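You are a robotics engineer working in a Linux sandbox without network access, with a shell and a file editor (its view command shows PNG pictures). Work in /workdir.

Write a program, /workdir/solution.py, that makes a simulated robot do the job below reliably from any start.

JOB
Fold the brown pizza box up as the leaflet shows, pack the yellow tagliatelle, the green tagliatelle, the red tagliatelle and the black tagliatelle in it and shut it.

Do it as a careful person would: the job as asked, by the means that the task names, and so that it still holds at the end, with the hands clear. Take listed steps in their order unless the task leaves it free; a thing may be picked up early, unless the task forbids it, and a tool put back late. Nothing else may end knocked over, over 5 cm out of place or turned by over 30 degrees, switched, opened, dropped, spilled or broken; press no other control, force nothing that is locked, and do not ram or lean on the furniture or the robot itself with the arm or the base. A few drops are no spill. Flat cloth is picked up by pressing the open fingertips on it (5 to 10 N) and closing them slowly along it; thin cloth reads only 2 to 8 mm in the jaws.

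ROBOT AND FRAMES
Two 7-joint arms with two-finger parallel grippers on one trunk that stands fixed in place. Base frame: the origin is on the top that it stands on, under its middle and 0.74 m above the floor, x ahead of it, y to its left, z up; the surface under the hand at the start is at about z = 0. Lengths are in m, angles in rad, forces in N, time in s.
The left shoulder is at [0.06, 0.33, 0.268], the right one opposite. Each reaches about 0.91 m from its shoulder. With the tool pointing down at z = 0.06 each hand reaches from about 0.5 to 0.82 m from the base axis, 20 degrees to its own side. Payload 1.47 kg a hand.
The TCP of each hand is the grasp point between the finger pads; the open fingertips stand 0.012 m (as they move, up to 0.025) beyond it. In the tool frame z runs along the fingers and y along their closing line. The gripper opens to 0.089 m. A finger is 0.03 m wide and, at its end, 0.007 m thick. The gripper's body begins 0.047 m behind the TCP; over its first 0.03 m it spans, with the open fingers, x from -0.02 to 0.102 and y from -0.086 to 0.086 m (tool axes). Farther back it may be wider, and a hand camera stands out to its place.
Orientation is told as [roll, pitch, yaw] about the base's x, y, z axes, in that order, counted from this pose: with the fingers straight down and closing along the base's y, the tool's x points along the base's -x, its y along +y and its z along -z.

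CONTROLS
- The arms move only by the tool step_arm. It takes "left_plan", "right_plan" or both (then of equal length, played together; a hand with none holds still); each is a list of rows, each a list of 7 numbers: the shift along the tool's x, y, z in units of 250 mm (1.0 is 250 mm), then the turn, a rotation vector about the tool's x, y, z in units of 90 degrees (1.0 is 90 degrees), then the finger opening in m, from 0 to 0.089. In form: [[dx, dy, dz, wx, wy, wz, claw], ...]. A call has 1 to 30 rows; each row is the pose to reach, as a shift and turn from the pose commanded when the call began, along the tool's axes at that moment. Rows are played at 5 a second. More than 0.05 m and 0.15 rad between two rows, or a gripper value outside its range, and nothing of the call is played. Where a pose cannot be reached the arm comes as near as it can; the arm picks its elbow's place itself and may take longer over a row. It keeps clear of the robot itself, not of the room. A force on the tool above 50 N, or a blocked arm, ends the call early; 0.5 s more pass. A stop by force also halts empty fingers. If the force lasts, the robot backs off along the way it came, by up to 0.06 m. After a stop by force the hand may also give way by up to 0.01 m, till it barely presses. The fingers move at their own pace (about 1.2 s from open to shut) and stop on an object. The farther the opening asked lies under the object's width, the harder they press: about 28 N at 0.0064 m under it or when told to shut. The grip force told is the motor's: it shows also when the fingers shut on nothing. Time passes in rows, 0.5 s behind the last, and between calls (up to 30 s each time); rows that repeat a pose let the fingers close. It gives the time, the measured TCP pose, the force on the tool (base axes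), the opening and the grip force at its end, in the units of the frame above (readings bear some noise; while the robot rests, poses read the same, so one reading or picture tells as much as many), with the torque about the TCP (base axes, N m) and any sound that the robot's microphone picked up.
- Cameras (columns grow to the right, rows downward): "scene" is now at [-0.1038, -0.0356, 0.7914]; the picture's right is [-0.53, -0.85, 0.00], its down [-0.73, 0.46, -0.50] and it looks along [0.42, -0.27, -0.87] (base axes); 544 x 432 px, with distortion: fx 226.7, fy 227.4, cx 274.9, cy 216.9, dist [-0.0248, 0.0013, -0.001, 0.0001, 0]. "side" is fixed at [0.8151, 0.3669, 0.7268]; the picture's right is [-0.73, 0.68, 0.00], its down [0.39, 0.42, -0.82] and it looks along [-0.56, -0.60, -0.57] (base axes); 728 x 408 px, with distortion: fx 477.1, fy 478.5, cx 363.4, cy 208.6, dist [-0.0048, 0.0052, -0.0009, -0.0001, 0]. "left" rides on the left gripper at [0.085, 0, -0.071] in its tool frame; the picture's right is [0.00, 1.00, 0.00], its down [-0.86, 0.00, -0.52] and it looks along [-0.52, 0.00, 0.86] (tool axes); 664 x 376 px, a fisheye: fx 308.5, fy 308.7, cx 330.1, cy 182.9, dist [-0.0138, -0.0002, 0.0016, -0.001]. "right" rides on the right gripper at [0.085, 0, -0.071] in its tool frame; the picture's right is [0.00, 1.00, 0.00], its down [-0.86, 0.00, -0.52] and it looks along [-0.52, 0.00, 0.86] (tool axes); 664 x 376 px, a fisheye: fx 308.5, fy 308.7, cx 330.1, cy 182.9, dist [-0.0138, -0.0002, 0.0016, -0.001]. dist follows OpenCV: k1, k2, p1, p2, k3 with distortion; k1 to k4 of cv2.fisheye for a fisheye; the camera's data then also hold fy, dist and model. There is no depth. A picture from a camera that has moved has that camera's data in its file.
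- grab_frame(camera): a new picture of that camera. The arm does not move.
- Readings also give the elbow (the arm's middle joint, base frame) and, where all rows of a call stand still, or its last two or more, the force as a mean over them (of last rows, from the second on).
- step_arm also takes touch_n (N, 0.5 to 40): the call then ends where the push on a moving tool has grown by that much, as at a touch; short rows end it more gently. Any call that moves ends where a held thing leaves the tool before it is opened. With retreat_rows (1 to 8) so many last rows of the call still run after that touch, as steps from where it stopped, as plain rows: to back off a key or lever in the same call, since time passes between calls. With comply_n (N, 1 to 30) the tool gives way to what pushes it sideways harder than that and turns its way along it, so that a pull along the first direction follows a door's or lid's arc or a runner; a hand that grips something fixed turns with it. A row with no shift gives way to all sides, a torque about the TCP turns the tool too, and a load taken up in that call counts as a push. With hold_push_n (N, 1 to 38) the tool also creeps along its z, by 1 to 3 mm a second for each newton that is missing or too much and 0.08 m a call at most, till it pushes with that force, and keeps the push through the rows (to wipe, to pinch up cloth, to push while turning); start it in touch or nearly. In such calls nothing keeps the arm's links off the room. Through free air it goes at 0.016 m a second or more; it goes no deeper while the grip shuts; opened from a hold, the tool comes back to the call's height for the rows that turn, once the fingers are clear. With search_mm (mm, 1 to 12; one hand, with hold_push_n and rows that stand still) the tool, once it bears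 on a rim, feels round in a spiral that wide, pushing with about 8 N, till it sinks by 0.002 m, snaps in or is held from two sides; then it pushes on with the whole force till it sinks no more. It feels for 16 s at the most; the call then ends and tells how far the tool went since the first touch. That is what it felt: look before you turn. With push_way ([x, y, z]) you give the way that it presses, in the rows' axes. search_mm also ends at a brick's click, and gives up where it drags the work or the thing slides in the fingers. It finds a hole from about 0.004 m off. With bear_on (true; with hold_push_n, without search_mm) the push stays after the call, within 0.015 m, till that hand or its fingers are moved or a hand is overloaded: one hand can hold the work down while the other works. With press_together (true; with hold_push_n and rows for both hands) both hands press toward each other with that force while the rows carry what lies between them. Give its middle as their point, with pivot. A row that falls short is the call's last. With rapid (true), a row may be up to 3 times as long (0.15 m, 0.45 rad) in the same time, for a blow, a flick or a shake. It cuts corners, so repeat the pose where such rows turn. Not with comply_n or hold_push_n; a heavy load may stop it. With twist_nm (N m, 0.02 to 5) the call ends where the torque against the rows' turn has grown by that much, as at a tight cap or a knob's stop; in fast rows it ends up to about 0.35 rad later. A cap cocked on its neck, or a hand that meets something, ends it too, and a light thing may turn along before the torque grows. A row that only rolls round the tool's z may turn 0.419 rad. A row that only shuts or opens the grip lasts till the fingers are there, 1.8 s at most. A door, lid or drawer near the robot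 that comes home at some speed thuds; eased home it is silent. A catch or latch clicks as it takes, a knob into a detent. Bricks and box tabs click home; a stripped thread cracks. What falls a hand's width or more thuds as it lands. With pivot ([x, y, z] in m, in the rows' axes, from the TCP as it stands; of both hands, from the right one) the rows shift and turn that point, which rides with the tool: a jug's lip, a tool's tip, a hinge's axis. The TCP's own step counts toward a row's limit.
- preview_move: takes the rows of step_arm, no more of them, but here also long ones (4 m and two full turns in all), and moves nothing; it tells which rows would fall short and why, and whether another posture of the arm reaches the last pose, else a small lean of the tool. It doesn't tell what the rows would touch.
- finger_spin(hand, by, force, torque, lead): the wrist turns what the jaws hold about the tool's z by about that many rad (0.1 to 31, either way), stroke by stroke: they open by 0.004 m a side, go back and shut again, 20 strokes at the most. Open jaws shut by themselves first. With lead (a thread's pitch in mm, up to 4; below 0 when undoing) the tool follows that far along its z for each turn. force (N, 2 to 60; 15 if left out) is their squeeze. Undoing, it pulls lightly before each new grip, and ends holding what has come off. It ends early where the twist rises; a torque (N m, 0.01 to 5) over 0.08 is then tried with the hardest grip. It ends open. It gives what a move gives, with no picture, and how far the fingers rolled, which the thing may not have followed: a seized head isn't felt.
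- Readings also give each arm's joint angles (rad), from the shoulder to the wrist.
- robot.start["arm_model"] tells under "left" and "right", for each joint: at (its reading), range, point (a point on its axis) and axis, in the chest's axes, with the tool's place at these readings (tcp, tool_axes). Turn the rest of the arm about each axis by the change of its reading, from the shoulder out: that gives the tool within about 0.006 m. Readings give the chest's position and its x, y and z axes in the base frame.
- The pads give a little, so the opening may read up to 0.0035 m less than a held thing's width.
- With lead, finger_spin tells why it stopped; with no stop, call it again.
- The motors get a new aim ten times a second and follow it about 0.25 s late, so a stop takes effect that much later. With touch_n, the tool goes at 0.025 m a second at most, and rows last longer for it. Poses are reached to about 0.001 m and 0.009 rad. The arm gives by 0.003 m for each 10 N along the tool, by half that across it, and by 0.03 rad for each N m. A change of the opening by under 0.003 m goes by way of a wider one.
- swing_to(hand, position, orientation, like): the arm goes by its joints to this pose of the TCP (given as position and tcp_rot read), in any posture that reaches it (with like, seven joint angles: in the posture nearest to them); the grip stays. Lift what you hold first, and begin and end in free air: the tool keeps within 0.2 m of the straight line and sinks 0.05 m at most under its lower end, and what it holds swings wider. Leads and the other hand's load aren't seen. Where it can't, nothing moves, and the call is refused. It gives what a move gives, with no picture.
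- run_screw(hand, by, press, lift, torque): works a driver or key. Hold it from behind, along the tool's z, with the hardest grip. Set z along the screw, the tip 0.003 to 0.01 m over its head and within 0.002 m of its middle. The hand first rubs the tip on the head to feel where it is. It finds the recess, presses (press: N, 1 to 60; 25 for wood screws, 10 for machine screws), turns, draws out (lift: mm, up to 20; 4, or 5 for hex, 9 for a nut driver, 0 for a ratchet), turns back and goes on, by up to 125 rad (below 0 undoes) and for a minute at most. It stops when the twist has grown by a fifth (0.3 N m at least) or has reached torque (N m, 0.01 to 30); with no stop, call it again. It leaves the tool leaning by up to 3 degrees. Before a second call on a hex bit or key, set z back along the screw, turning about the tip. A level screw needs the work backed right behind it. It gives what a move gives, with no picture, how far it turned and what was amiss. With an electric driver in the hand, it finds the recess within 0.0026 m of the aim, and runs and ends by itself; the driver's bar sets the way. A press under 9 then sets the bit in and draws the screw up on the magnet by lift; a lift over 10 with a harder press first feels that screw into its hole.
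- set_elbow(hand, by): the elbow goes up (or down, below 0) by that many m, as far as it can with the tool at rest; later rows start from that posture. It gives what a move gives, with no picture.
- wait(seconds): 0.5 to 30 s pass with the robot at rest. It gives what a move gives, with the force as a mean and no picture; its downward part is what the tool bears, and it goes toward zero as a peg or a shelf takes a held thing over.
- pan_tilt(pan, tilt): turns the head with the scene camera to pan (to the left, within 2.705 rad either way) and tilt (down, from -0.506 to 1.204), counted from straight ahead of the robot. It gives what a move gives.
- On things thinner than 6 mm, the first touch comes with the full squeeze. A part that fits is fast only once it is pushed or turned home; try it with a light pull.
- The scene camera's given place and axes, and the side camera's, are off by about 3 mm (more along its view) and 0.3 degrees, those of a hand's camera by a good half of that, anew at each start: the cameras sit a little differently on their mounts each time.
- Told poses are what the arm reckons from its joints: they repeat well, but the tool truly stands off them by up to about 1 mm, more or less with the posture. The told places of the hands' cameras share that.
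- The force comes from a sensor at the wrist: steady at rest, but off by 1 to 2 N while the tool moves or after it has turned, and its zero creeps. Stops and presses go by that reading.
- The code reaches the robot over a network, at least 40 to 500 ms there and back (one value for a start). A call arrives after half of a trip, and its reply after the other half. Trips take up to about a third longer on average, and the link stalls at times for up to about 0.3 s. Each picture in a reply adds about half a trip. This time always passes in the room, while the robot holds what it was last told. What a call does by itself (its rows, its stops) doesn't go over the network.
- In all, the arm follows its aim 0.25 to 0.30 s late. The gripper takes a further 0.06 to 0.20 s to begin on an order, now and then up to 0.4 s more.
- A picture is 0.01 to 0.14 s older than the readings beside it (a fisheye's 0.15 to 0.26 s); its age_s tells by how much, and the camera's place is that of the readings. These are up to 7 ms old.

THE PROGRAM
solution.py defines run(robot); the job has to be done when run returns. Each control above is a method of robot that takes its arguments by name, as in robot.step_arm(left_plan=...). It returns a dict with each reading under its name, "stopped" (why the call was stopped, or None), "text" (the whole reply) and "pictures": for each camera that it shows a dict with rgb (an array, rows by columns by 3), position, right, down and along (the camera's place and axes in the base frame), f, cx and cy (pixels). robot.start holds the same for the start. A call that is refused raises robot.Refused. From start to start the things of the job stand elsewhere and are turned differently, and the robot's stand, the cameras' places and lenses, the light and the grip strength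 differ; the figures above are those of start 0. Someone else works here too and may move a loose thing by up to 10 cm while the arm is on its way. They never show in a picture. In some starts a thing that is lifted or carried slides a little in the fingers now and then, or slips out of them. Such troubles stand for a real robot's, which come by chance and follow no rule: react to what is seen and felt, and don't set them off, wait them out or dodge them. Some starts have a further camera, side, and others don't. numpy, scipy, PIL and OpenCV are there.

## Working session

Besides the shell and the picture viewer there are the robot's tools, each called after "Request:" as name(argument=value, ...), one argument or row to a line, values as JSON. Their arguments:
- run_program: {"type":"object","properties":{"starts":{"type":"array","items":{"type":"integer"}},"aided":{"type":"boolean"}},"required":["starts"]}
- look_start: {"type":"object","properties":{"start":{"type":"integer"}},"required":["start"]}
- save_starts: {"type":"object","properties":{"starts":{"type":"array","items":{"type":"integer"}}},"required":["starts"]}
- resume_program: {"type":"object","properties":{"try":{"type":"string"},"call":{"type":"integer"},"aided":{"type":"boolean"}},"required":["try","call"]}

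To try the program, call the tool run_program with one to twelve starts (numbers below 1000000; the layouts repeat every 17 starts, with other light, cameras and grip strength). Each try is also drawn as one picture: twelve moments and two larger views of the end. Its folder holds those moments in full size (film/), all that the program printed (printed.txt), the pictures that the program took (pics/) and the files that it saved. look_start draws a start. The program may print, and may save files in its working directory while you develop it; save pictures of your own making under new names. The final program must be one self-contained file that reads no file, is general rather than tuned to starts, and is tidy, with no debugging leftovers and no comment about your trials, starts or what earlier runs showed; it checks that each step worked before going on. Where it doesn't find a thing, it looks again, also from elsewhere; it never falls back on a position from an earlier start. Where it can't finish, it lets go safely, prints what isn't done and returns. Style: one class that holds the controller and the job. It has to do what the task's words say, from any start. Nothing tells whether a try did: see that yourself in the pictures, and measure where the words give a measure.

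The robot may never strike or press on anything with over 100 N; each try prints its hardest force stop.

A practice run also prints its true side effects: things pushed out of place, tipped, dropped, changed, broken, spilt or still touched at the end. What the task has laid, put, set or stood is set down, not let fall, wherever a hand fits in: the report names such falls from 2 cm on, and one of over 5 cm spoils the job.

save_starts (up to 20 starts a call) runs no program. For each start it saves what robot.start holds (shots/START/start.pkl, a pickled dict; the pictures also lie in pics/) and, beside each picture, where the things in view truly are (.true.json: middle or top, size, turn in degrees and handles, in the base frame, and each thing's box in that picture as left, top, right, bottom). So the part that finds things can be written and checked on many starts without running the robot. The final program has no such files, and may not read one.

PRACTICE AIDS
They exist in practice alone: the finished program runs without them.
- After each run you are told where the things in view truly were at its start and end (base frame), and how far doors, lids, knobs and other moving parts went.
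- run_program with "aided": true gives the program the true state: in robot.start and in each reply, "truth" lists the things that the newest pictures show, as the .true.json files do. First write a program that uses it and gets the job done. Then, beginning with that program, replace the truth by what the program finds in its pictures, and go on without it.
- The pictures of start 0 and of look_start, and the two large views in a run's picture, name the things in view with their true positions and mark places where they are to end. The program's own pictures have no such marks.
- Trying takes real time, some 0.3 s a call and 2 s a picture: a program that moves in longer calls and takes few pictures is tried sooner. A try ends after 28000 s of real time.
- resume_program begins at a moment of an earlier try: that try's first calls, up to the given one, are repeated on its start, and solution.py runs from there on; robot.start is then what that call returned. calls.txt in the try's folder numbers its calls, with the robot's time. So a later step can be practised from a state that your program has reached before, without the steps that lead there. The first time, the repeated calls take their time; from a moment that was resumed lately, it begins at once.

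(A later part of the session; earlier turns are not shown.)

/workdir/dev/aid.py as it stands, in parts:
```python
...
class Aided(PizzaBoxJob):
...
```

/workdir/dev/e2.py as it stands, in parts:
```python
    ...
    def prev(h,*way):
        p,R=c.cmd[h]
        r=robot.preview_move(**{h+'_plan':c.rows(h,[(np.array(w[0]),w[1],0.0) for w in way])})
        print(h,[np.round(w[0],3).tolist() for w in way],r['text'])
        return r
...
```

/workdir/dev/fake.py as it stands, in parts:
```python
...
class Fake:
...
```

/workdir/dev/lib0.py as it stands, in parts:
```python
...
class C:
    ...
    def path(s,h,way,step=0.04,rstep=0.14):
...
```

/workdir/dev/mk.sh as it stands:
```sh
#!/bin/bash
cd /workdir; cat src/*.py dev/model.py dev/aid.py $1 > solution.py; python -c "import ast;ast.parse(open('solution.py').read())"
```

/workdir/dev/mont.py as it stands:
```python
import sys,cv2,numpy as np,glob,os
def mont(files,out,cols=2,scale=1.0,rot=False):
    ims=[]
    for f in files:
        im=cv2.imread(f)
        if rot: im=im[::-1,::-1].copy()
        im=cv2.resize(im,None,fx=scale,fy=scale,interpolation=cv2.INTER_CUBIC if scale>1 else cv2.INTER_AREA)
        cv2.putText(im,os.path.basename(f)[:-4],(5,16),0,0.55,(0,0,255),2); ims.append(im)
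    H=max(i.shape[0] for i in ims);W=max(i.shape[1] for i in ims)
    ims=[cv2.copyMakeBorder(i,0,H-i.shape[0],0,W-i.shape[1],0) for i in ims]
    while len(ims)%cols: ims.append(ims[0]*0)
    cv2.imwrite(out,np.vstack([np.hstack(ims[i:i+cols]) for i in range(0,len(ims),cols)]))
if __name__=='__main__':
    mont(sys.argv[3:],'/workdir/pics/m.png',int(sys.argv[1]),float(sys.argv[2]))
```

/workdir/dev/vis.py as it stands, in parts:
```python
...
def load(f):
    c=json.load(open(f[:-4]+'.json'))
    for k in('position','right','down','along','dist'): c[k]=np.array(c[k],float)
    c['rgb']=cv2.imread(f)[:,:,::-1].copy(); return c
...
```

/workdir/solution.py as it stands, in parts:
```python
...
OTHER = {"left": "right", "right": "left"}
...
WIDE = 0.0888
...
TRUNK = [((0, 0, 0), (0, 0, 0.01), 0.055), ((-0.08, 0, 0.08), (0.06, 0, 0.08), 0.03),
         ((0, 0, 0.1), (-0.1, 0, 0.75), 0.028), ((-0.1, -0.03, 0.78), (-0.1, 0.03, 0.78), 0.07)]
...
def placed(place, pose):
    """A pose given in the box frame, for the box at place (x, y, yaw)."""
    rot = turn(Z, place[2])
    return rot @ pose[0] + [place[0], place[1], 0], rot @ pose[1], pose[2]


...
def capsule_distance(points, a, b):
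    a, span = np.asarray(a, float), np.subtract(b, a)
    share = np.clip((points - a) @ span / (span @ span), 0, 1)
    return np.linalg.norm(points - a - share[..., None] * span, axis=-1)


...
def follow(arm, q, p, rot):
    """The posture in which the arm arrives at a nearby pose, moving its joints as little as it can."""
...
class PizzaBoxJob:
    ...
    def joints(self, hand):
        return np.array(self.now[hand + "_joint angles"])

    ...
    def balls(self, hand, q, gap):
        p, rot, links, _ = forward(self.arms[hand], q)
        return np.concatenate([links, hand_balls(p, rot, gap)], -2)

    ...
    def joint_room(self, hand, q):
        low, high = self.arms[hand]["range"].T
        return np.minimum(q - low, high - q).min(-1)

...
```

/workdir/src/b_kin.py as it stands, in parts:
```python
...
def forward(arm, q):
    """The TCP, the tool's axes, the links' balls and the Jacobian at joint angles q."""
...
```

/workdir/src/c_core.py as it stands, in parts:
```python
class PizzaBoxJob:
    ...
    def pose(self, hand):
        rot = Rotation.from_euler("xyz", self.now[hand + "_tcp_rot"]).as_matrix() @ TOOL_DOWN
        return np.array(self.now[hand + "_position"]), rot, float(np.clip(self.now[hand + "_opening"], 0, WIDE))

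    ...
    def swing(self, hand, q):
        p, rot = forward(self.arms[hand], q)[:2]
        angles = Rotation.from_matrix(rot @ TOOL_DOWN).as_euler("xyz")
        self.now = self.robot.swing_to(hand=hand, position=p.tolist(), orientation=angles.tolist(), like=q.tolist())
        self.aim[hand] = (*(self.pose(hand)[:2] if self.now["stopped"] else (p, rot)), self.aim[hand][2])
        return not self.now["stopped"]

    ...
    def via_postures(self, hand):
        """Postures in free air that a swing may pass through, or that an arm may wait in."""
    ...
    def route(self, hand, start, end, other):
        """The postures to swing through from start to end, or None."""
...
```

Request:
run_program(
  starts=[2,10,11,15],
  aided=true,
)

```text
start 2: the program ran to its end; ended at 39 s after 24 calls; force stops 0; side effects: none; picture: runs/018_start2/film.png
truly, at the start (base frame, m): brown pizza box middle [0.11, -0.165, 0.002], turned 2.0 degrees; yellow tagliatelle middle [0.391, -0.491, 0.014], turned 91.0 degrees; brown pizza box inside top [0.11, -0.163, 0.003], turned 2.0 degrees; green tagliatelle middle [0.557, -0.528, 0.014], turned 1.0 degrees; red tagliatelle middle [0.14, -0.466, 0.026], turned 175.0 degrees; black tagliatelle middle [0.147, -0.554, 0.026], turned -145.0 degrees; leaflet middle [0.51, -0.165, 0.133], turned -94.0 degrees; brown pizza box right back ear middle [0.224, -0.038, 0.002], turned to 0.0 degrees (shut 90.0, open 0.0); brown pizza box right side middle [0.228, -0.161, 0.002], turned to 0.0 degrees (shut 90.0, open 0.0); pasta board middle [0.093, -0.514, 0.006], turned -85.0 degrees; brown pizza box right lid wing middle [0.21, 0.083, 0.002], turned to 0.0 degrees (shut 90.0, open 0.0); brown pizza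 box right front ear middle [0.232, -0.283, 0.002], turned to -0.0 degrees (shut 90.0, open 0.0); brown pizza box back wall middle [0.106, -0.041, 0.002], turned to -0.0 degrees (shut 90.0, open 0.0); crumb tray middle [0.37, -0.62, 0.01], turned -3.0 degrees; brown pizza box lid middle [0.102, 0.077, 0.002], turned to 0.0 degrees (shut 90.0, open 0.0)
truly, at the end (base frame, m): brown pizza box middle [0.113, -0.167, 0.002], turned 2.0 degrees; yellow tagliatelle middle [0.391, -0.491, 0.014], turned 91.0 degrees; brown pizza box inside top [0.113, -0.165, 0.003], turned 2.0 degrees; green tagliatelle middle [0.557, -0.528, 0.014], turned 1.0 degrees; red tagliatelle middle [0.14, -0.466, 0.026], turned 175.0 degrees; black tagliatelle middle [0.147, -0.554, 0.026], turned -145.0 degrees; brown pizza box right side middle [0.213, -0.163, 0.027], turned to 70.2 degrees (shut 90.0, open 0.0); brown pizza box left side middle [-0.005, -0.171, 0.002], turned to 0.1 degrees (shut 90.0, open 0.0); brown pizza box right back ear middle [0.209, -0.04, 0.026], turned to -0.7 degrees (shut 90.0, open 0.0); brown pizza box left back ear middle [-0.01, -0.048, 0.002], turned to 0.1 degrees (shut 90.0, open 0.0); brown pizza box back wall middle [0.108, -0.043, 0.002], turned to 0.0 degrees (shut 90.0, open 0.0); brown pizza box right front ear middle [0.218, -0.285, 0.026], turned to -0.7 degrees (shut 90.0, open 0.0); brown pizza box left front ear middle [-0.001, -0.293, 0.002], turned to 0.0 degrees (shut 90.0, open 0.0); brown pizza box front wall middle [0.117, -0.29, 0.002], turned to 0.0 degrees (shut 90.0, open 0.0); brown pizza box wall top middle [0.118, -0.32, 0.002], turned to 0.0 degrees (shut 90.0, open 0.0); brown pizza box right lid wing middle [0.212, 0.082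, 0.002], turned to 0.0 degrees (shut 90.0, open 0.0)
truly, parts that move: brown pizza box right back ear turns from 90 (shut) to 0 (open) degrees: 0 at the start, -4.1 to 0 on the way, -0.7 at the end; brown pizza box right side turns from 90 (shut) to 0 (open) degrees: 0 at the start, 0 to 137 on the way, 70.2 at the end; brown pizza box right lid wing turns from 90 (shut) to 0 (open) degrees: 0 at the start, 0 to 0 on the way, 0 at the end; brown pizza box right front ear turns from 90 (shut) to 0 (open) degrees: -0 at the start, -4.1 to -0 on the way, -0.7 at the end; brown pizza box back wall turns from 90 (shut) to 0 (open) degrees: -0 at the start, -0 to 0.1 on the way, 0 at the end; brown pizza box lid turns from 90 (shut) to 0 (open) degrees: 0 at the start, 0 to 0 on the way, 0 at the end; brown pizza box front wall turns from 90 (shut) to 0 (open) degrees: -0 at the start, -0 to -0 on the way, 0 at the end; brown pizza box wall top turns from 90 (shut) to 0 (open) degrees: -0 at the start, -0 to -0 on the way, 0 at the end
0 plan 2.25 left 7 [-0.067  0.031  0.028]
20 press right [ 4.4 -7.5 28.2]
21 press right [-5.3 -7.2 34.6]
22 press right [-4.2 -5.  38.9]
23 press right [-7.2 -3.6 34.7]
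23 (array([0.092, 0.03 , 0.   ]), array([1., 0., 0.]), ('rim', -1))
25 floor -0.0 [-1.1  1.3  3.7]
26 edge -0.004 [ 5.8 -1.1  0.2] [3.936 0.206 1.   ]
28 edge -0.008 [10.5 -1.2 -0.8] [7.748 0.438 1.2  ]
28 edge -0.0104 [13.5 -0.3 -0.7] [9.785 0.215 1.8  ]
31 arc -0.0006 [14.6  3.7  9. ] [-9.5 -2.7 33. ]
31 TRUTH pried [ 0.11  -0.164  1.867] z 0.001 tilt 0 RS=49  (48s)
33 TRUTH released [ 0.11  -0.164  1.867] z 0.002 tilt 0 RS=21  (53s)
36 over [5.1 2.9 4.9]
36 TRUTH folded [ 0.11  -0.164  1.867] z 0.001 tilt 0 RBE=-4 RFE=-4 RS=137  (61s)
39 TRUTH rs [ 0.113 -0.167  1.993] z 0.002 tilt 0 RS=70  (67s)

start 10: the program ran to its end; ended at 38 s after 25 calls; force stops 1, the hardest at 50 N; side effects: none; picture: runs/018_start10/film.png
truly, at the start (base frame, m): brown pizza box middle [0.079, -0.16, 0.002], turned 2.0 degrees; yellow tagliatelle middle [0.481, -0.532, 0.014], turned 88.0 degrees; brown pizza box inside top [0.079, -0.158, 0.003], turned 2.0 degrees; green tagliatelle middle [0.559, -0.646, 0.014], turned 33.0 degrees; red tagliatelle middle [0.176, -0.479, 0.026], turned 171.0 degrees; black tagliatelle middle [0.179, -0.566, 0.026], turned -149.0 degrees; leaflet middle [0.457, -0.113, 0.133], turned -94.0 degrees; pasta board middle [0.127, -0.524, 0.006], turned -89.0 degrees; brown pizza box right back ear middle [0.193, -0.033, 0.002], turned to 0.0 degrees (shut 90.0, open 0.0); brown pizza box right lid wing middle [0.178, 0.089, 0.002], turned to 0.0 degrees (shut 90.0, open 0.0); brown pizza box right side middle [0.197, -0.156, 0.002], turned to 0.0 degrees (shut 90.0, open 0.0); crumb tray middle [0.37, -0.62, 0.01], turned -3.0 degrees
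truly, at the end (base frame, m): brown pizza box middle [0.083, -0.162, 0.002], turned 2.0 degrees; yellow tagliatelle middle [0.481, -0.532, 0.014], turned 88.0 degrees; brown pizza box inside top [0.083, -0.16, 0.003], turned 2.0 degrees; green tagliatelle middle [0.559, -0.646, 0.014], turned 33.0 degrees; red tagliatelle middle [0.176, -0.479, 0.026], turned 171.0 degrees; black tagliatelle middle [0.179, -0.566, 0.026], turned -149.0 degrees; brown pizza box right side middle [0.183, -0.158, 0.026], turned to 69.2 degrees (shut 90.0, open 0.0); brown pizza box left side middle [-0.036, -0.166, 0.002], turned to 0.2 degrees (shut 90.0, open 0.0); brown pizza box right back ear middle [0.179, -0.035, 0.026], turned to -0.8 degrees (shut 90.0, open 0.0); brown pizza box left back ear middle [-0.04, -0.044, 0.002], turned to 0.1 degrees (shut 90.0, open 0.0); brown pizza box back wall middle [0.078, -0.038, 0.002], turned to 0.0 degrees (shut 90.0, open 0.0); brown pizza box right front ear middle [0.189, -0.28, 0.026], turned to -0.8 degrees (shut 90.0, open 0.0); brown pizza box left front ear middle [-0.031, -0.289, 0.002], turned to -0.0 degrees (shut 90.0, open 0.0); brown pizza box front wall middle [0.087, -0.285, 0.002], turned to 0.0 degrees (shut 90.0, open 0.0); brown pizza box wall top middle [0.089, -0.315, 0.002], turned to -0.0 degrees (shut 90.0, open 0.0); brown pizza box right lid wing middle [0.181, 0.087, 0.002], turned to -0.0 degrees (shut 90.0, open 0.0)
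truly, parts that move: brown pizza box right back ear turns from 90 (shut) to 0 (open) degrees: 0 at the start, -3.6 to 0.1 on the way, -0.8 at the end; brown pizza box right lid wing turns from 90 (shut) to 0 (open) degrees: 0 at the start, 0 to 0 on the way, -0 at the end; brown pizza box right side turns from 90 (shut) to 0 (open) degrees: 0 at the start, 0 to 136.7 on the way, 69.2 at the end; brown pizza box right front ear turns from 90 (shut) to 0 (open) degrees: -0 at the start, -3.6 to -0 on the way, -0.8 at the end; brown pizza box inner wall turns from 90 (shut) to 0 (open) degrees: -0 at the start, -0 to -0 on the way, -0 at the end; brown pizza box wall top turns from 90 (shut) to 0 (open) degrees: -0 at the start, -0 to -0 on the way, -0 at the end; brown pizza box front wall turns from 90 (shut) to 0 (open) degrees: -0 at the start, -0 to 0.1 on the way, 0 at the end; brown pizza box left front ear turns from 90 (shut) to 0 (open) degrees: -0 at the start, -0 to -0 on the way, -0 at the end
0 plan 1.91 left 7 [-0.067  0.031  0.03 ]
19 NOT OK right stopped in row 2 (right hand): the force on the tool passed its limit at 50 N (the readings are from after the stop); the commanded pose is now the measured one []
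19 press right [-0.1 -1.   3.3]
20 press right [-0.8 -6.7 19.9]
21 press right [ 1.9 -9.3 38.4]
22 press right [-6.7 -8.1 34.6]
22 (array([0.092, 0.03 , 0.   ]), array([1., 0., 0.]), ('rim', -1))
25 floor 0.0006 [-0.3  1.7  4.1]
26 edge -0.004 [ 5.7 -1.1  0.4] [3.106 0.201 0.9  ]
27 edge -0.0081 [11.7 -0.5  0. ] [6.854 0.442 1.2  ]
28 edge -0.01 [13.7 -1.1 -0.2] [9.055 0.308 1.8  ]
30 arc -0.0009 [14.5  3.6  8.6] [-4.2 -2.2 34.5]
30 TRUTH pried [ 0.078 -0.157  1.864] z 0.001 tilt 0 RS=50  (47s)
32 TRUTH released [ 0.078 -0.157  1.864] z 0.002 tilt 0 RS=21  (53s)
35 over [6.3 2.1 5.3]
35 TRUTH folded [ 0.078 -0.157  1.864] z 0.001 tilt 0 RBE=-4 RFE=-4 RS=137  (60s)
37 TRUTH rs [ 0.083 -0.162  1.993] z 0.002 tilt 0 RS=69  (66s)

start 11: the program ran to its end; ended at 38 s after 26 calls; force stops 0; side effects: none; picture: runs/018_start11/film.png
truly, at the start (base frame, m): brown pizza box middle [0.186, -0.144, 0.002], turned -5.0 degrees; yellow tagliatelle middle [0.438, -0.37, 0.014], turned 73.0 degrees; brown pizza box inside top [0.187, -0.142, 0.003], turned -5.0 degrees; green tagliatelle middle [0.507, -0.524, 0.014], turned 41.0 degrees; red tagliatelle middle [0.183, -0.459, 0.026], turned -167.0 degrees; black tagliatelle middle [0.217, -0.54, 0.026], turned -127.0 degrees; leaflet middle [0.467, -0.085, 0.133], turned -88.0 degrees; brown pizza box right back ear middle [0.315, -0.032, 0.002], turned to 0.0 degrees (shut 90.0, open 0.0); brown pizza box right lid wing middle [0.316, 0.09, 0.002], turned to 0.0 degrees (shut 90.0, open 0.0); brown pizza box right side middle [0.304, -0.154, 0.002], turned to 0.0 degrees (shut 90.0, open 0.0); brown pizza box back wall middle [0.198, -0.021, 0.002], turned to -0.0 degrees (shut 90.0,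 open 0.0); brown pizza box lid middle [0.209, 0.097, 0.002], turned to 0.0 degrees (shut 90.0, open 0.0); pasta board middle [0.154, -0.519, 0.006], turned -67.0 degrees; brown pizza box right front ear middle [0.293, -0.276, 0.002], turned to -0.0 degrees (shut 90.0, open 0.0); brown pizza box lid flap middle [0.219, 0.21, 0.002], turned to 0.0 degrees (shut 90.0, open 0.0)
truly, at the end (base frame, m): brown pizza box middle [0.163, -0.136, 0.002], turned -8.0 degrees; yellow tagliatelle middle [0.438, -0.37, 0.014], turned 73.0 degrees; brown pizza box inside top [0.163, -0.135, 0.003], turned -8.0 degrees; green tagliatelle middle [0.507, -0.524, 0.014], turned 41.0 degrees; red tagliatelle middle [0.183, -0.459, 0.026], turned -167.0 degrees; black tagliatelle middle [0.217, -0.54, 0.026], turned -127.0 degrees; brown pizza box right side middle [0.28, -0.153, 0.002], turned to -0.0 degrees (shut 90.0, open 0.0); brown pizza box left side middle [0.046, -0.12, 0.002], turned to 0.0 degrees (shut 90.0, open 0.0); brown pizza box front wall middle [0.146, -0.258, 0.002], turned to 0.0 degrees (shut 90.0, open 0.0); brown pizza box right front ear middle [0.263, -0.274, 0.002], turned to 0.0 degrees (shut 90.0, open 0.0); brown pizza box back wall middle [0.18, -0.014, 0.002], turned to -0.0 degrees (shut 90.0, open 0.0); brown pizza box wall top middle [0.142, -0.288, 0.002], turned to -0.0 degrees (shut 90.0, open 0.0); brown pizza box left back ear middle [0.063, 0.001, 0.002], turned to 0.0 degrees (shut 90.0, open 0.0); brown pizza box inner wall middle [0.138, -0.317, 0.002], turned to -0.0 degrees (shut 90.0, open 0.0); brown pizza box left front ear middle [0.03, -0.242, 0.002], turned to 0.0 degrees (shut 90.0, open 0.0); brown pizza box right back ear middle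 [0.297, -0.031, 0.002], turned to 0.0 degrees (shut 90.0, open 0.0)
truly, parts that move: brown pizza box right back ear turns from 90 (shut) to 0 (open) degrees: 0 at the start, 0 to 0 on the way, 0 at the end; brown pizza box right lid wing turns from 90 (shut) to 0 (open) degrees: 0 at the start, 0 to 0 on the way, 0 at the end; brown pizza box right side turns from 90 (shut) to 0 (open) degrees: 0 at the start, 0 to 0 on the way, -0 at the end; brown pizza box back wall turns from 90 (shut) to 0 (open) degrees: -0 at the start, -0 to -0 on the way, -0 at the end; brown pizza box lid turns from 90 (shut) to 0 (open) degrees: 0 at the start, 0 to 0 on the way, 0 at the end; brown pizza box right front ear turns from 90 (shut) to 0 (open) degrees: -0 at the start, -0 to -0 on the way, 0 at the end; brown pizza box lid flap turns from 90 (shut) to 0 (open) degrees: 0 at the start, 0 to 0 on the way, 0 at the end; brown pizza box inner wall turns from 90 (shut) to 0 (open) degrees: -0 at the start, -0 to -0 on the way, -0 at the end
0 plan 4.29 left 7 [-0.067 -0.031  0.03 ]
4 plan 4.29 left 7 [-0.067 -0.031  0.03 ]
4 plan 4.34 left 3 [-0.067  0.031  0.028]
19 NOT OK right None ["right hand out of reach, approached as far as the arm can: row 1 (row 1: the arm would meet the robot's body; short by 0.017 m and 0.0 rad)"]
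20 NOT OK right None ["right hand out of reach, approached as far as the arm can: row 1 (row 1: the arm would meet the robot's body; short by 0.007 m and 0.0 rad)"]
20 press right [ 1.1 -1.   1.5]
20 NOT OK right None ["right hand out of reach, approached as far as the arm can: row 1 (row 1: the arm would meet the robot's body; short by 0.006 m and 0.0 rad)"]
20 press right [ 1.2 -0.8  1.6]
21 NOT OK right None ["right hand out of reach, approached as far as the arm can: row 1 (row 1: the arm would meet the robot's body; short by 0.006 m and 0.0 rad)"]
21 press right [ 1.2 -0.9  1.3]
22 NOT OK right None ["right hand out of reach, approached as far as the arm can: row 1 (row 1: the arm would meet the robot's body; short by 0.006 m and 0.0 rad)"]
22 press right [ 1.3 -0.8  1.5]
23 NOT OK right None ["right hand out of reach, approached as far as the arm can: row 1 (row 1: the arm would meet the robot's body; short by 0.006 m and 0.0 rad)"]
23 (array([ 0.092, -0.03 ,  0.   ]), array([1., 0., 0.]), ('pad', -1))
25 floor 0.0003 [0.4 1.6 3.3]
27 edge -0.004 [ 1.9 -0.3  2.8] [ 0.884 -0.052  0.9  ]
27 edge -0.009 [2.  0.  2.7] [ 1.062 -0.616  0.9  ]
28 edge -0.014 [ 2.2 -0.5  2.6] [0.741 0.02  1.   ]
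31 arc -0.0184 [0.2 0.  0. ] [ 1.4 -1.   1.3]
31 TRUTH pried [ 0.163 -0.136 -7.752] z 0.002 tilt 0   (44s)
33 TRUTH released [ 0.163 -0.136 -7.752] z 0.002 tilt 0   (48s)
36 over [ 0.4 -0.1  0.3]
36 TRUTH folded [ 0.163 -0.136 -7.752] z 0.002 tilt 0   (53s)
38 TRUTH rs [ 0.163 -0.136 -7.752] z 0.002 tilt 0   (56s)

start 15: the program ran to its end; ended at 39 s after 23 calls; force stops 0; side effects: none; picture: runs/018_start15/film.png
truly, at the start (base frame, m): brown pizza box middle [0.199, -0.126, 0.002], turned -23.0 degrees; yellow tagliatelle middle [0.466, -0.538, 0.014], turned 92.0 degrees; brown pizza box inside top [0.2, -0.124, 0.003], turned -23.0 degrees; green tagliatelle middle [0.548, -0.529, 0.014], turned 12.0 degrees; red tagliatelle middle [0.251, -0.437, 0.026], turned 173.0 degrees; black tagliatelle middle [0.255, -0.525, 0.026], turned -147.0 degrees; leaflet middle [0.512, -0.179, 0.133], turned -92.0 degrees; brown pizza box right lid wing middle [0.394, 0.057, 0.002], turned to 0.0 degrees (shut 90.0, open 0.0); brown pizza box right back ear middle [0.355, -0.059, 0.002], turned to 0.0 degrees (shut 90.0, open 0.0); brown pizza box lid middle [0.293, 0.096, 0.002], turned to 0.0 degrees (shut 90.0, open 0.0); brown pizza box back wall middle [0.247, -0.012, 0.002], turned to -0.0 degrees (shut 90.0, open 0.0); brown pizza box right side middle [0.308, -0.172, 0.002], turned to 0.0 degrees (shut 90.0, open 0.0); brown pizza box lid flap middle [0.338, 0.201, 0.002], turned to 0.0 degrees (shut 90.0, open 0.0); pasta board middle [0.203, -0.483, 0.006], turned -87.0 degrees; crumb tray middle [0.37, -0.62, 0.01], turned -3.0 degrees; brown pizza box left lid wing middle [0.195, 0.142, 0.002], turned to 0.0 degrees (shut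 90.0, open 0.0)
truly, at the end (base frame, m): brown pizza box middle [0.2, -0.123, 0.002], turned -22.0 degrees; yellow tagliatelle middle [0.466, -0.538, 0.014], turned 92.0 degrees; brown pizza box inside top [0.201, -0.122, 0.003], turned -22.0 degrees; green tagliatelle middle [0.548, -0.529, 0.014], turned 12.0 degrees; red tagliatelle middle [0.251, -0.437, 0.026], turned 173.0 degrees; black tagliatelle middle [0.255, -0.525, 0.026], turned -147.0 degrees; brown pizza box right side middle [0.293, -0.161, 0.027], turned to 71.4 degrees (shut 90.0, open 0.0); brown pizza box left side middle [0.09, -0.079, 0.002], turned to 0.1 degrees (shut 90.0, open 0.0); brown pizza box right back ear middle [0.339, -0.047, 0.027], turned to -0.9 degrees (shut 90.0, open 0.0); brown pizza box back wall middle [0.246, -0.009, 0.002], turned to 0.0 degrees (shut 90.0, open 0.0); brown pizza box left front ear middle [0.045, -0.193, 0.002], turned to 0.0 degrees (shut 90.0, open 0.0); brown pizza box front wall middle [0.154, -0.238, 0.002], turned to 0.0 degrees (shut 90.0, open 0.0); brown pizza box right front ear middle [0.247, -0.275, 0.027], turned to -0.9 degrees (shut 90.0, open 0.0); brown pizza box wall top middle [0.143, -0.265, 0.002], turned to -0.0 degrees (shut 90.0, open 0.0); brown pizza box left back ear middle [0.136, 0.034, 0.002], turned to 0.1 degrees (shut 90.0, open 0.0); brown pizza box inner wall middle [0.132, -0.293, 0.002], turned to -0.0 degrees (shut 90.0, open 0.0)
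truly, parts that move: brown pizza box right lid wing turns from 90 (shut) to 0 (open) degrees: 0 at the start, 0 to 0 on the way, 0 at the end; brown pizza box right back ear turns from 90 (shut) to 0 (open) degrees: 0 at the start, -3.6 to 0 on the way, -0.9 at the end; brown pizza box lid turns from 90 (shut) to 0 (open) degrees: 0 at the start, 0 to 0 on the way, 0 at the end; brown pizza box back wall turns from 90 (shut) to 0 (open) degrees: -0 at the start, -0 to 0.1 on the way, 0 at the end; brown pizza box right side turns from 90 (shut) to 0 (open) degrees: 0 at the start, 0 to 136.5 on the way, 71.4 at the end; brown pizza box lid flap turns from 90 (shut) to 0 (open) degrees: 0 at the start, 0 to 0 on the way, 0 at the end; brown pizza box left lid wing turns from 90 (shut) to 0 (open) degrees: 0 at the start, 0 to 0 on the way, 0 at the end; brown pizza box left side turns from 90 (shut) to 0 (open) degrees: 0 at the start, 0 to 0.1 on the way, 0.1 at the end
0 plan 3.81 right 6 [-0.067 -0.031  0.03 ]
16 press left [ 1.2  7.2 19.1]
17 press left [-1.  11.3 32.1]
18 press left [-2.5  8.4 34.5]
19 press left [-4.3  5.9 35.1]
19 (array([0.092, 0.03 , 0.   ]), array([1., 0., 0.]), ('pad', 1))
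22 floor -0.0 [-2.3  3.6  1.3]
24 edge -0.004 [ 2.9  3.6 -1. ] [ 3.547 -0.842  1.   ]
25 edge -0.009 [10.5  0.3 -2.4] [ 7.95  -2.295  1.   ]
26 edge -0.0117 [14.8  1.1 -3. ] [ 9.699 -1.834  1.4  ]
28 arc -0.002 [11.2 -0.7  7.5] [-5.7  4.3 34.1]
28 TRUTH pried [  0.197  -0.126 -22.004] z 0.002 tilt 0 RS=51  (48s)
31 TRUTH released [  0.197  -0.126 -22.004] z 0.002 tilt 0 RS=23  (54s)
35 over [ 1.6 -0.4  1.9]
35 TRUTH folded [  0.198  -0.126 -22.004] z 0.002 tilt 0 RBE=-4 RFE=-4 RS=136  (62s)
38 TRUTH rs [  0.2    -0.123 -21.939] z 0.002 tilt 0 RS=71  (68s)
```

```bash
cd /workdir; cut -c1-330 runs/018_start11/calls.txt | head -14; ls runs/018_start11/film; python dev/mont.py 2 1 runs/018_start11/film/0[67]*.png
```

```text
1 3.5 s step_arm
2 10.2 s swing_to
3 12.7 s swing_to
4 14.4 s swing_to
5 16.8 s swing_to
6 18.8 s step_arm
7 19.7 s step_arm
8 20.5 s step_arm
9 21.3 s step_arm
10 22.1 s step_arm
11 23.1 s step_arm
12 24.3 s step_arm
13 25.3 s step_arm
14 26.6 s step_arm
00_0s.png
01_10s.png
02_10s.png
03_17s.png
04_22s.png
05_22s.png
06_27s.png
07_27s.png
08_33s.png
09_38s.png
10_38s.png
11_38s.png
```

View /workdir/pics/m.png

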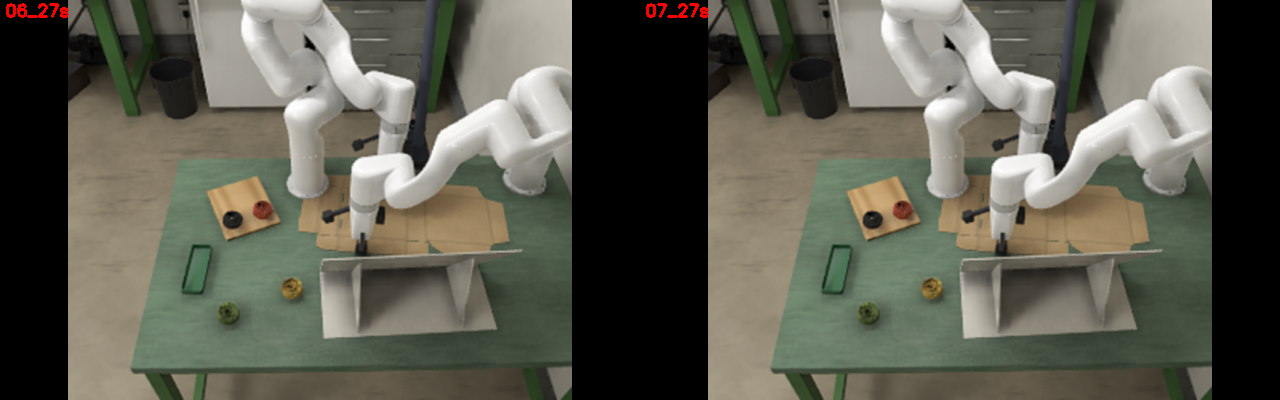

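```bash
cd /workdir; cat > dev/t1.py <<'E'
import sys; sys.path.insert(0,'dev')
from fake import *
ns={}; exec(open('runs/018_start11/solution.py').read(),ns); globals().update({k:v for k,v in ns.items() if k[:2]!='__'})
f=Fake(11,ns); 
class Stop(Exception): pass
def press(s,hand,hold,push):
    q=s.joints(hand); t=placed(s.place,hold[1]); arm=s.arms[hand]
    for dz in (0.085,0.06,0.04,0.025,0.005):
        q=follow(arm,q,t[0]+dz*Z,t[1]); b=s.balls(hand,q,0.0); r=arm['radius']
        print(dz,q)
        sh=arm['point'][0]; d=capsule_distance(b,sh*[1,1,0],sh)-0.058-r; d[:4]=9; print('  column',d.argmin(),d.min())
        for a,bb,rad in TRUNK: d=capsule_distance(b,a,bb)-rad-r; print('  trunk',d.argmin(),round(d.min(),3),end='')
        inner=np.linalg.norm(b[:6,None]-b[None,10:],axis=-1)-r[:6,None]-r[10:]; i=np.unravel_index(inner.argmin(),inner.shape); print('  inner',i[0],i[1]+10,inner.min())
        o=s.balls(OTHER[hand],s.joints(OTHER[hand]),WIDE); g=np.linalg.norm(b[:,None]-o,axis=-1)-r[:,None]-r; print('  other',np.unravel_index(g.argmin(),g.shape),g.min())
    raise Stop
ns['PizzaBoxJob'].press=press
try: ns['run'](f)
except Stop: pass
E
python dev/t1.py
```

```text
0 plan 4.29 left 7 [-0.067 -0.031  0.03 ]
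1 plan 4.29 left 7 [-0.067 -0.031  0.03 ]
1 plan 4.34 left 3 [-0.067  0.031  0.028]
0.085 [ 0.656 -1.057  1.046  2.933  0.646  1.063  2.85 ]
  column 27 0.06166472047366117
  trunk 20 0.11  trunk 20 0.068  trunk 15 0.048  trunk 10 0.317  inner 3 10 0.04225050852854403
  other (np.int64(21), np.int64(20)) 0.0691937800716593
0.06 [ 0.639 -0.983  1.141  2.961  0.713  0.958  2.862]
  column 27 0.06166471975646254
  trunk 20 0.092  trunk 20 0.055  trunk 15 0.045  trunk 10 0.318  inner 0 12 0.032943454103981494
  other (np.int64(21), np.int64(20)) 0.07040682974151735
0.04 [ 0.606 -0.911  1.228  2.976  0.766  0.863  2.869]
  column 27 0.061664719470146734
  trunk 20 0.079  trunk 22 0.046  trunk 15 0.043  trunk 9 0.311  inner 0 12 0.02681489976314013
  other (np.int64(23), np.int64(20)) 0.07284663531449277
0.025 [ 0.567 -0.849  1.303  2.982  0.805  0.784  2.872]
  column 14 0.06042488048019741
  trunk 20 0.07  trunk 22 0.038  trunk 15 0.042  trunk 8 0.299  inner 0 12 0.02365834525048726
  other (np.int64(23), np.int64(20)) 0.07515468402813928
0.005 [ 0.488 -0.759  1.421  2.984  0.854  0.669  2.874]
  column 14 0.05859711718350817
  trunk 20 0.06  trunk 22 0.032  trunk 15 0.039  trunk 8 0.279  inner 0 14 0.020809581042872352
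  other (np.int64(23), np.int64(20)) 0.08071771994888012
```

```bash
cd /workdir; cat > dev/x2.py <<'E'
def run(robot):
    import json
    j=Aided(robot); rng=np.random.default_rng(3); out=[]
    for hand in ('right','left','right','left'):
        vias=j.via_postures(hand); p=forward(j.arms[hand],vias)[0]
        ok=[i for i in rng.permutation(len(vias)) if p[i,2]<0.25 and abs(p[i,1])<0.35]
        n=0
        for i in ok:
            r=j.route(hand,j.joints(hand),vias[i],j.joints(OTHER[hand]))
            if r is None: continue
            try:
                for q in r: j.swing(hand,q)
            except robot.Refused as e: print('REF',e); continue
            p0,r0,_=j.pose(hand); sh=j.arms[hand]['point'][0]
            for k in range(14):
                goal=[np.array([0,0,rng.uniform(0.03,0.25)]),sh*[1,1,0]+[0,0,rng.uniform(0.03,0.2)],j.pose(OTHER[hand])[0]][k%2 if k<12 else 2]+rng.normal(0,0.04,3)*[1,1,0]
                spin=rng.normal(0,1,3)*[0.25,0.25,0.8]
                rows=[[*(r0.T@(goal-p0)*s/0.25),*(spin*s/(np.pi/2)),j.aim[hand][2]] for s in np.arange(1,31)/30]
                rows=[[float(v) for v in r] for r in rows]
                t=robot.preview_move(**{hand+'_plan':rows})['text']
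                out.append(dict(hand=hand,q=j.joints(hand).tolist(),other=j.joints(OTHER[hand]).tolist(),rows=rows,text=t,p0=p0.tolist(),r0=r0.tolist()))
            n+=1
            if n==3: break
    json.dump(out,open('prev.json','w')); print(out[0]['text'][:1200])
E
dev/mk.sh dev/x2.py
```

```text
(no output)
```

Request:
run_program(
  starts=[2],
  aided=true,
)

```text
start 2: the program ran to its end; ended at 96 s after 194 calls; force stops 0; side effects: none; picture: runs/019_start2/film.png
truly, at the start (base frame, m): brown pizza box middle [0.11, -0.165, 0.002], turned 2.0 degrees; yellow tagliatelle middle [0.391, -0.491, 0.014], turned 91.0 degrees; brown pizza box inside top [0.11, -0.163, 0.003], turned 2.0 degrees; green tagliatelle middle [0.557, -0.528, 0.014], turned 1.0 degrees; red tagliatelle middle [0.14, -0.466, 0.026], turned 175.0 degrees; black tagliatelle middle [0.147, -0.554, 0.026], turned -145.0 degrees; leaflet middle [0.51, -0.165, 0.133], turned -94.0 degrees; brown pizza box right back ear middle [0.224, -0.038, 0.002], turned to 0.0 degrees (shut 90.0, open 0.0); brown pizza box right side middle [0.228, -0.161, 0.002], turned to 0.0 degrees (shut 90.0, open 0.0); pasta board middle [0.093, -0.514, 0.006], turned -85.0 degrees; brown pizza box right lid wing middle [0.21, 0.083, 0.002], turned to 0.0 degrees (shut 90.0, open 0.0); brown pizza box right front ear middle [0.232, -0.283, 0.002], turned to -0.0 degrees (shut 90.0, open 0.0); brown pizza box back wall middle [0.106, -0.041, 0.002], turned to -0.0 degrees (shut 90.0, open 0.0); crumb tray middle [0.37, -0.62, 0.01], turned -3.0 degrees; brown pizza box lid middle [0.102, 0.077, 0.002], turned to 0.0 degrees (shut 90.0, open 0.0)
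truly, at the end (base frame, m): brown pizza box middle [0.11, -0.165, 0.002], turned 2.0 degrees; yellow tagliatelle middle [0.391, -0.491, 0.014], turned 91.0 degrees; brown pizza box inside top [0.11, -0.163, 0.003], turned 2.0 degrees; green tagliatelle middle [0.557, -0.528, 0.014], turned 1.0 degrees; red tagliatelle middle [0.14, -0.466, 0.026], turned 175.0 degrees; black tagliatelle middle [0.147, -0.554, 0.026], turned -145.0 degrees; leaflet middle [0.51, -0.165, 0.133], turned -94.0 degrees; brown pizza box lid middle [0.102, 0.077, 0.002], turned to 0.0 degrees (shut 90.0, open 0.0); brown pizza box right lid wing middle [0.21, 0.083, 0.002], turned to 0.0 degrees (shut 90.0, open 0.0); brown pizza box lid flap middle [0.099, 0.19, 0.002], turned to 0.0 degrees (shut 90.0, open 0.0); brown pizza box back wall middle [0.106, -0.041, 0.002], turned to -0.0 degrees (shut 90.0, open 0.0); brown pizza box left lid wing middle [-0.006, 0.077, 0.002], turned to 0.0 degrees (shut 90.0, open 0.0); brown pizza box right back ear middle [0.224, -0.038, 0.002], turned to 0.0 degrees (shut 90.0, open 0.0); brown pizza box right side middle [0.228, -0.161, 0.002], turned to 0.0 degrees (shut 90.0, open 0.0); brown pizza box left back ear middle [-0.012, -0.046, 0.002], turned to 0.0 degrees (shut 90.0, open 0.0); brown pizza box right front ear middle [0.232, -0.283, 0.002], turned to -0.0 degrees (shut 90.0, open 0.0)
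truly, parts that move: brown pizza box right back ear turns from 90 (shut) to 0 (open) degrees: 0 at the start, 0 to 0 on the way, 0 at the end; brown pizza box right side turns from 90 (shut) to 0 (open) degrees: 0 at the start, 0 to 0 on the way, 0 at the end; brown pizza box right lid wing turns from 90 (shut) to 0 (open) degrees: 0 at the start, 0 to 0 on the way, 0 at the end; brown pizza box right front ear turns from 90 (shut) to 0 (open) degrees: -0 at the start, -0 to -0 on the way, -0 at the end; brown pizza box back wall turns from 90 (shut) to 0 (open) degrees: -0 at the start, -0 to -0 on the way, -0 at the end; brown pizza box lid turns from 90 (shut) to 0 (open) degrees: 0 at the start, 0 to 0 on the way, 0 at the end; brown pizza box inner wall turns from 90 (shut) to 0 (open) degrees: -0 at the start, -0 to -0 on the way, -0 at the end; brown pizza box wall top turns from 90 (shut) to 0 (open) degrees: -0 at the start, -0 to -0 on the way, -0 at the end
REF it found no way there; nothing moved
REF it found no way there; nothing moved
REF it found no way there; nothing moved
REF it found no way there; nothing moved
REF it found no way there; nothing moved
REF it found no way there; nothing moved
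right hand would fall short: row 10, 11, 12, 13, 14, 15, 16, 17, 18, 19, 20, 21, 22, 23, 24, 25, 26, 27, 28, 29, 30 (row 10: the arm would meet the robot's body; short by 0.015 m and 0.017 rad; no clear posture reaches the last pose from here; it does with the tool turned by [-0.122, -0.209, -0.105] rad about the base axes)
```

```bash
cd /workdir; cat > dev/t2.py <<'E'
import sys,re; sys.path.insert(0,'dev')
from fake import *
ns={}; exec(open('runs/019_start2/solution.py').read(),ns); globals().update({k:v for k,v in ns.items() if k[:2]!='__'})
f=Fake(2,ns); j=Aided(f)
D=json.load(open('runs/019_start2/prev.json'))
from collections import Counter
C=Counter(); rec=[]
def gaps(hand,q,other):
    arm=j.arms[hand]; b=j.balls(hand,q,WIDE); r=arm['radius']; g={}
    sh=arm['point'][0]; d=capsule_distance(b,sh*[1,1,0],sh)-0.058-r; d[:6]=9; g['col']=(d.min(),d.argmin())
    for k,(a,bb,rad) in enumerate(TRUNK): d=capsule_distance(b,a,bb)-rad-r; g['t%d'%k]=(d.min(),d.argmin())
    inner=np.linalg.norm(b[:5,None]-b[None,11:],axis=-1)-r[:5,None]-r[11:]; i=np.unravel_index(inner.argmin(),inner.shape); g['in']=(inner.min(),(int(i[0]),int(i[1]+11)))
    o=j.balls(OTHER[hand],other,WIDE); d=np.linalg.norm(b[:,None]-o,axis=-1)-r[:,None]-r; g['oth']=(d.min(),tuple(int(v) for v in np.unravel_index(d.argmin(),d.shape)))
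    return g,b
for e in D:
    m=re.search(r'\(row (\d+): ([^;]*);',e['text']); why=m.group(2) if m else 'ok'; C[why]+=1
    n=int(m.group(1)) if m else 31
    q=np.array(e['q']); p0,r0=np.array(e['p0']),np.array(e['r0']); G=[]
    for r in e['rows'][:n]:
        q=follow(j.arms[e['hand']],q,p0+r0@np.array(r[:3])*0.25,r0@Rotation.from_rotvec(np.array(r[3:6])*np.pi/2).as_matrix()); G.append((q,)+gaps(e['hand'],q,np.array(e['other'])))
    if 'body' in why or 'other' in why or 'itself' in why:
        q,g,b=G[-1]; ks=sorted(g,key=lambda k:g[k][0])[:2]; k=ks[0]
        rec.append((k,g[k][0],'%s %.0f (before %.0f) %s z=%.2f | %s %.0f | jr %.2f %s'%(k,g[k][0]*1e3,G[max(-2,-len(G))][1][k][0]*1e3,g[k][1],b[g[k][1]][2] if k[0] in 'tc' else 0,ks[1],g[ks[1]][0]*1e3,j.joint_room(e['hand'],q),why[-10:])))
print(C)
rec.sort(key=lambda r:(r[0],-r[1]))
from itertools import groupby
for k,g in groupby(rec,key=lambda r:r[0]):
    g=list(g); print(k,len(g),np.round([r[1]*1e3 for r in g]))
    for r in g[:6]: print('   ',r[2])
E
python dev/t2.py
```

```text
Counter({"the arm would meet the robot's body": 116, 'the arm would meet the other arm': 28, 'ok': 10, 'joint 2, 4 at its end (1 is at the shoulder)': 7, 'joint 4, 7 at its end (1 is at the shoulder)': 5, 'joint 4 at its end (1 is at the shoulder)': 1, 'the arm is stretched': 1})
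col 26 [  9.   8.   6.   5.   3.   3.   2.   2.   1.   0.  -0.  -1.  -1.  -2.  -3.  -4.  -4.  -4.  -6.  -7.  -9.  -9. -10. -11. -11. -13.]
    col 9 (before 13) 21 z=0.23 | in 11 | jr 0.22 bot's body
    col 8 (before 18) 20 z=0.18 | in 16 | jr 0.04 bot's body
    col 6 (before 11) 20 z=0.18 | in 14 | jr 0.11 bot's body
    col 5 (before 10) 21 z=0.20 | in 12 | jr 0.03 bot's body
    col 3 (before 13) 21 z=0.20 | in 24 | jr 0.08 bot's body
    col 3 (before 14) 20 z=0.20 | in 21 | jr 0.06 bot's body
in 38 [ 35.  12.   8.   8.   5.   4.   3.   3.   3.   2.   1.   0.   0.  -4.  -5.  -5.  -6.  -7.  -8.  -9.  -9.  -9. -10. -12. -13. -13. -14. -15. -15. -15. -15. -16. -16. -19. -19. -19. -21. -35.]
    in 35 (before 31) (0, 14) z=0.00 | col 58 | jr 0.21 bot's body
    in 12 (before 12) (0, 14) z=0.00 | col 27 | jr 0.12 bot's body
    in 8 (before 13) (1, 20) z=0.00 | col 8 | jr 0.20 bot's body
    in 8 (before 14) (1, 24) z=0.00 | col 15 | jr 0.08 bot's body
    in 5 (before 8) (1, 24) z=0.00 | col 9 | jr -0.01 bot's body
    in 4 (before 10) (0, 14) z=0.00 | col 20 | jr 0.06 bot's body
oth 28 [-15. -19. -21. -25. -25. -28. -28. -29. -32. -32. -32. -33. -34. -34. -36. -39. -39. -41. -44. -44. -45. -48. -48. -48. -49. -51. -56. -59.]
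    oth -15 (before -4) (15, 25) z=0.00 | t2 9 | jr 0.42  other arm
    oth -19 (before -14) (15, 14) z=0.00 | t2 7 | jr 0.89  other arm
    oth -21 (before -22) (25, 21) z=0.00 | t1 28 | jr 0.19  other arm
    oth -25 (before -27) (21, 23) z=0.00 | t2 97 | jr 0.73  other arm
    oth -25 (before -23) (14, 15) z=0.00 | t2 75 | jr 0.65  other arm
    oth -28 (before -12) (15, 14) z=0.00 | col 186 | jr 1.37  other arm
t1 5 [-19. -21. -22. -27. -27.]
    t1 -19 (before -3) 19 z=0.10 | oth 3 | jr -0.36  other arm
    t1 -21 (before -29) 16 z=0.07 | t2 -16 | jr 0.40 bot's body
    t1 -22 (before -18) 17 z=0.09 | t2 -7 | jr 0.27 bot's body
    t1 -27 (before -23) 16 z=0.10 | t2 -17 | jr 0.55 bot's body
    t1 -27 (before -24) 16 z=0.10 | t2 -20 | jr 0.59 bot's body
t2 47 [  3.  -2.  -8. -10. -10. -14. -15. -15. -17. -18. -18. -19. -19. -20. -22. -23. -24. -25. -26. -26. -27. -27. -29. -29. -30. -30. -30. -30. -31. -31. -32. -33. -34. -37. -37. -37. -38. -38. -39.
 -39. -39. -40. -41. -43. -49. -49. -53.]
    t2 3 (before 8) 10 z=0.37 | t1 18 | jr -0.16 bot's body
    t2 -2 (before 10) 19 z=0.13 | t1 -2 | jr 0.41 bot's body
    t2 -8 (before -7) 14 z=0.36 | t1 -5 | jr 0.61 bot's body
    t2 -10 (before -6) 16 z=0.19 | t1 67 | jr 0.32 bot's body
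    t2 -10 (before -0) 16 z=0.20 | in 63 | jr 0.32 bot's body
    t2 -14 (before -3) 19 z=0.15 | t1 10 | jr 0.25 bot's body
```

```bash
cd /workdir; cat >> dev/t2.py <<'E'
print('----')
free=[]
for e in D:
    m=re.search(r'\(row (\d+): ([^;]*);',e['text']); why=m.group(2) if m else 'ok'
    n=int(m.group(1)) if m else 31
    q=np.array(e['q']); p0,r0=np.array(e['p0']),np.array(e['r0'])
    for k,r in enumerate(e['rows'][:n]):
        q=follow(j.arms[e['hand']],q,p0+r0@np.array(r[:3])*0.25,r0@Rotation.from_rotvec(np.array(r[3:6])*np.pi/2).as_matrix()); g,b=gaps(e['hand'],q,np.array(e['other']))
        if k==n-1 and 'body' in why and g['in'][0]>0.004 and min(v[0] for v in g.values())>0.004: print('HIT',e['hand'],q,{k:(round(v[0]*1e3),v[1]) for k,v in g.items() if k in('in','col','t2')})
        elif k<n-1 and g['in'][1][1] in(12,13,14,15) and g['in'][0]<0.035: free.append((g['in'][0],g['in'][1],q))
free.sort(key=lambda v:v[0])
for v in free[::max(1,len(free)//10)]: print('free %.0f'%(v[0]*1e3),v[1],v[2])
print(j.arms['right']['range'].T)
E
python dev/t2.py | sed -n '/----/,$p'
```

```text
----
HIT right [ 0.082 -1.761  1.029  3.042  1.022  1.606  2.59 ] {'col': (27, np.int64(27)), 't2': (112, np.int64(13)), 'in': (12, (0, 14))}
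HIT right [ 0.608 -1.791 -0.222  3.171 -0.337  1.718  0.171] {'col': (9, np.int64(12)), 't2': (216, np.int64(0)), 'in': (5, (1, 24))}
HIT right [ 0.821 -1.666 -0.466  3.125 -0.613  1.669 -0.626] {'col': (5, np.int64(21)), 't2': (221, np.int64(0)), 'in': (12, (1, 12))}
HIT right [ 0.7   -1.353 -0.594  2.941 -0.474  1.746 -0.314] {'col': (9, np.int64(21)), 't2': (218, np.int64(0)), 'in': (11, (1, 23))}
HIT right [ 0.116 -1.744  1.054  2.945  1.101  1.698  2.712] {'col': (58, np.int64(27)), 't2': (76, np.int64(13)), 'in': (35, (0, 14))}
HIT left [ 0.603 -1.573  0.662  3.084  0.463  1.736 -0.941] {'col': (15, np.int64(22)), 't2': (131, np.int64(27)), 'in': (8, (1, 24))}
HIT left [ 0.367 -1.252  0.31   2.961  0.28   1.524 -1.86 ] {'col': (8, np.int64(20)), 't2': (154, np.int64(27)), 'in': (8, (1, 20))}
HIT left [ 1.441 -1.078 -0.305  3.124 -0.324  1.423 -1.914] {'col': (8, np.int64(20)), 't2': (144, np.int64(21)), 'in': (16, (2, 11))}
HIT left [ 0.686 -1.444  0.962  3.048  0.735  1.58  -2.086] {'col': (6, np.int64(20)), 't2': (99, np.int64(14)), 'in': (14, (1, 12))}
free -26 (1, 12) [ 0.098 -1.484  0.64   3.239  0.537  1.184 -0.925]
free -3 (0, 12) [-0.386 -1.578  0.6    3.16   0.525  1.498  1.654]
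free 3 (0, 12) [-0.392 -1.523  0.733  3.115  0.688  1.532  2.047]
free 8 (1, 12) [ 0.117 -1.456  0.588  3.119  0.692  1.415 -2.56 ]
free 13 (1, 12) [-0.312 -1.242  0.565  3.104  0.498  1.298 -2.496]
free 17 (0, 12) [-0.468 -1.404  0.612  3.083  0.593  1.45   1.675]
free 21 (1, 12) [-0.253 -1.183  0.594  3.072  0.423  1.304 -2.651]
free 25 (1, 12) [ 0.725 -1.513 -0.463  3.079 -0.535  1.53  -0.154]
free 29 (1, 12) [-0.027 -1.39   0.502  3.059  0.58   1.418 -0.921]
free 32 (1, 12) [ 0.1   -1.394  0.654  3.024  0.726  1.476 -2.422]
free 35 (0, 12) [-0.603 -1.283  0.669  3.01   0.696  1.419  1.901]
[[-3.054 -2.025 -3.054 -0.052 -3.054 -1.658 -3.054]
 [ 3.054  2.059  3.054  3.159  3.054  3.107  3.054]]
```

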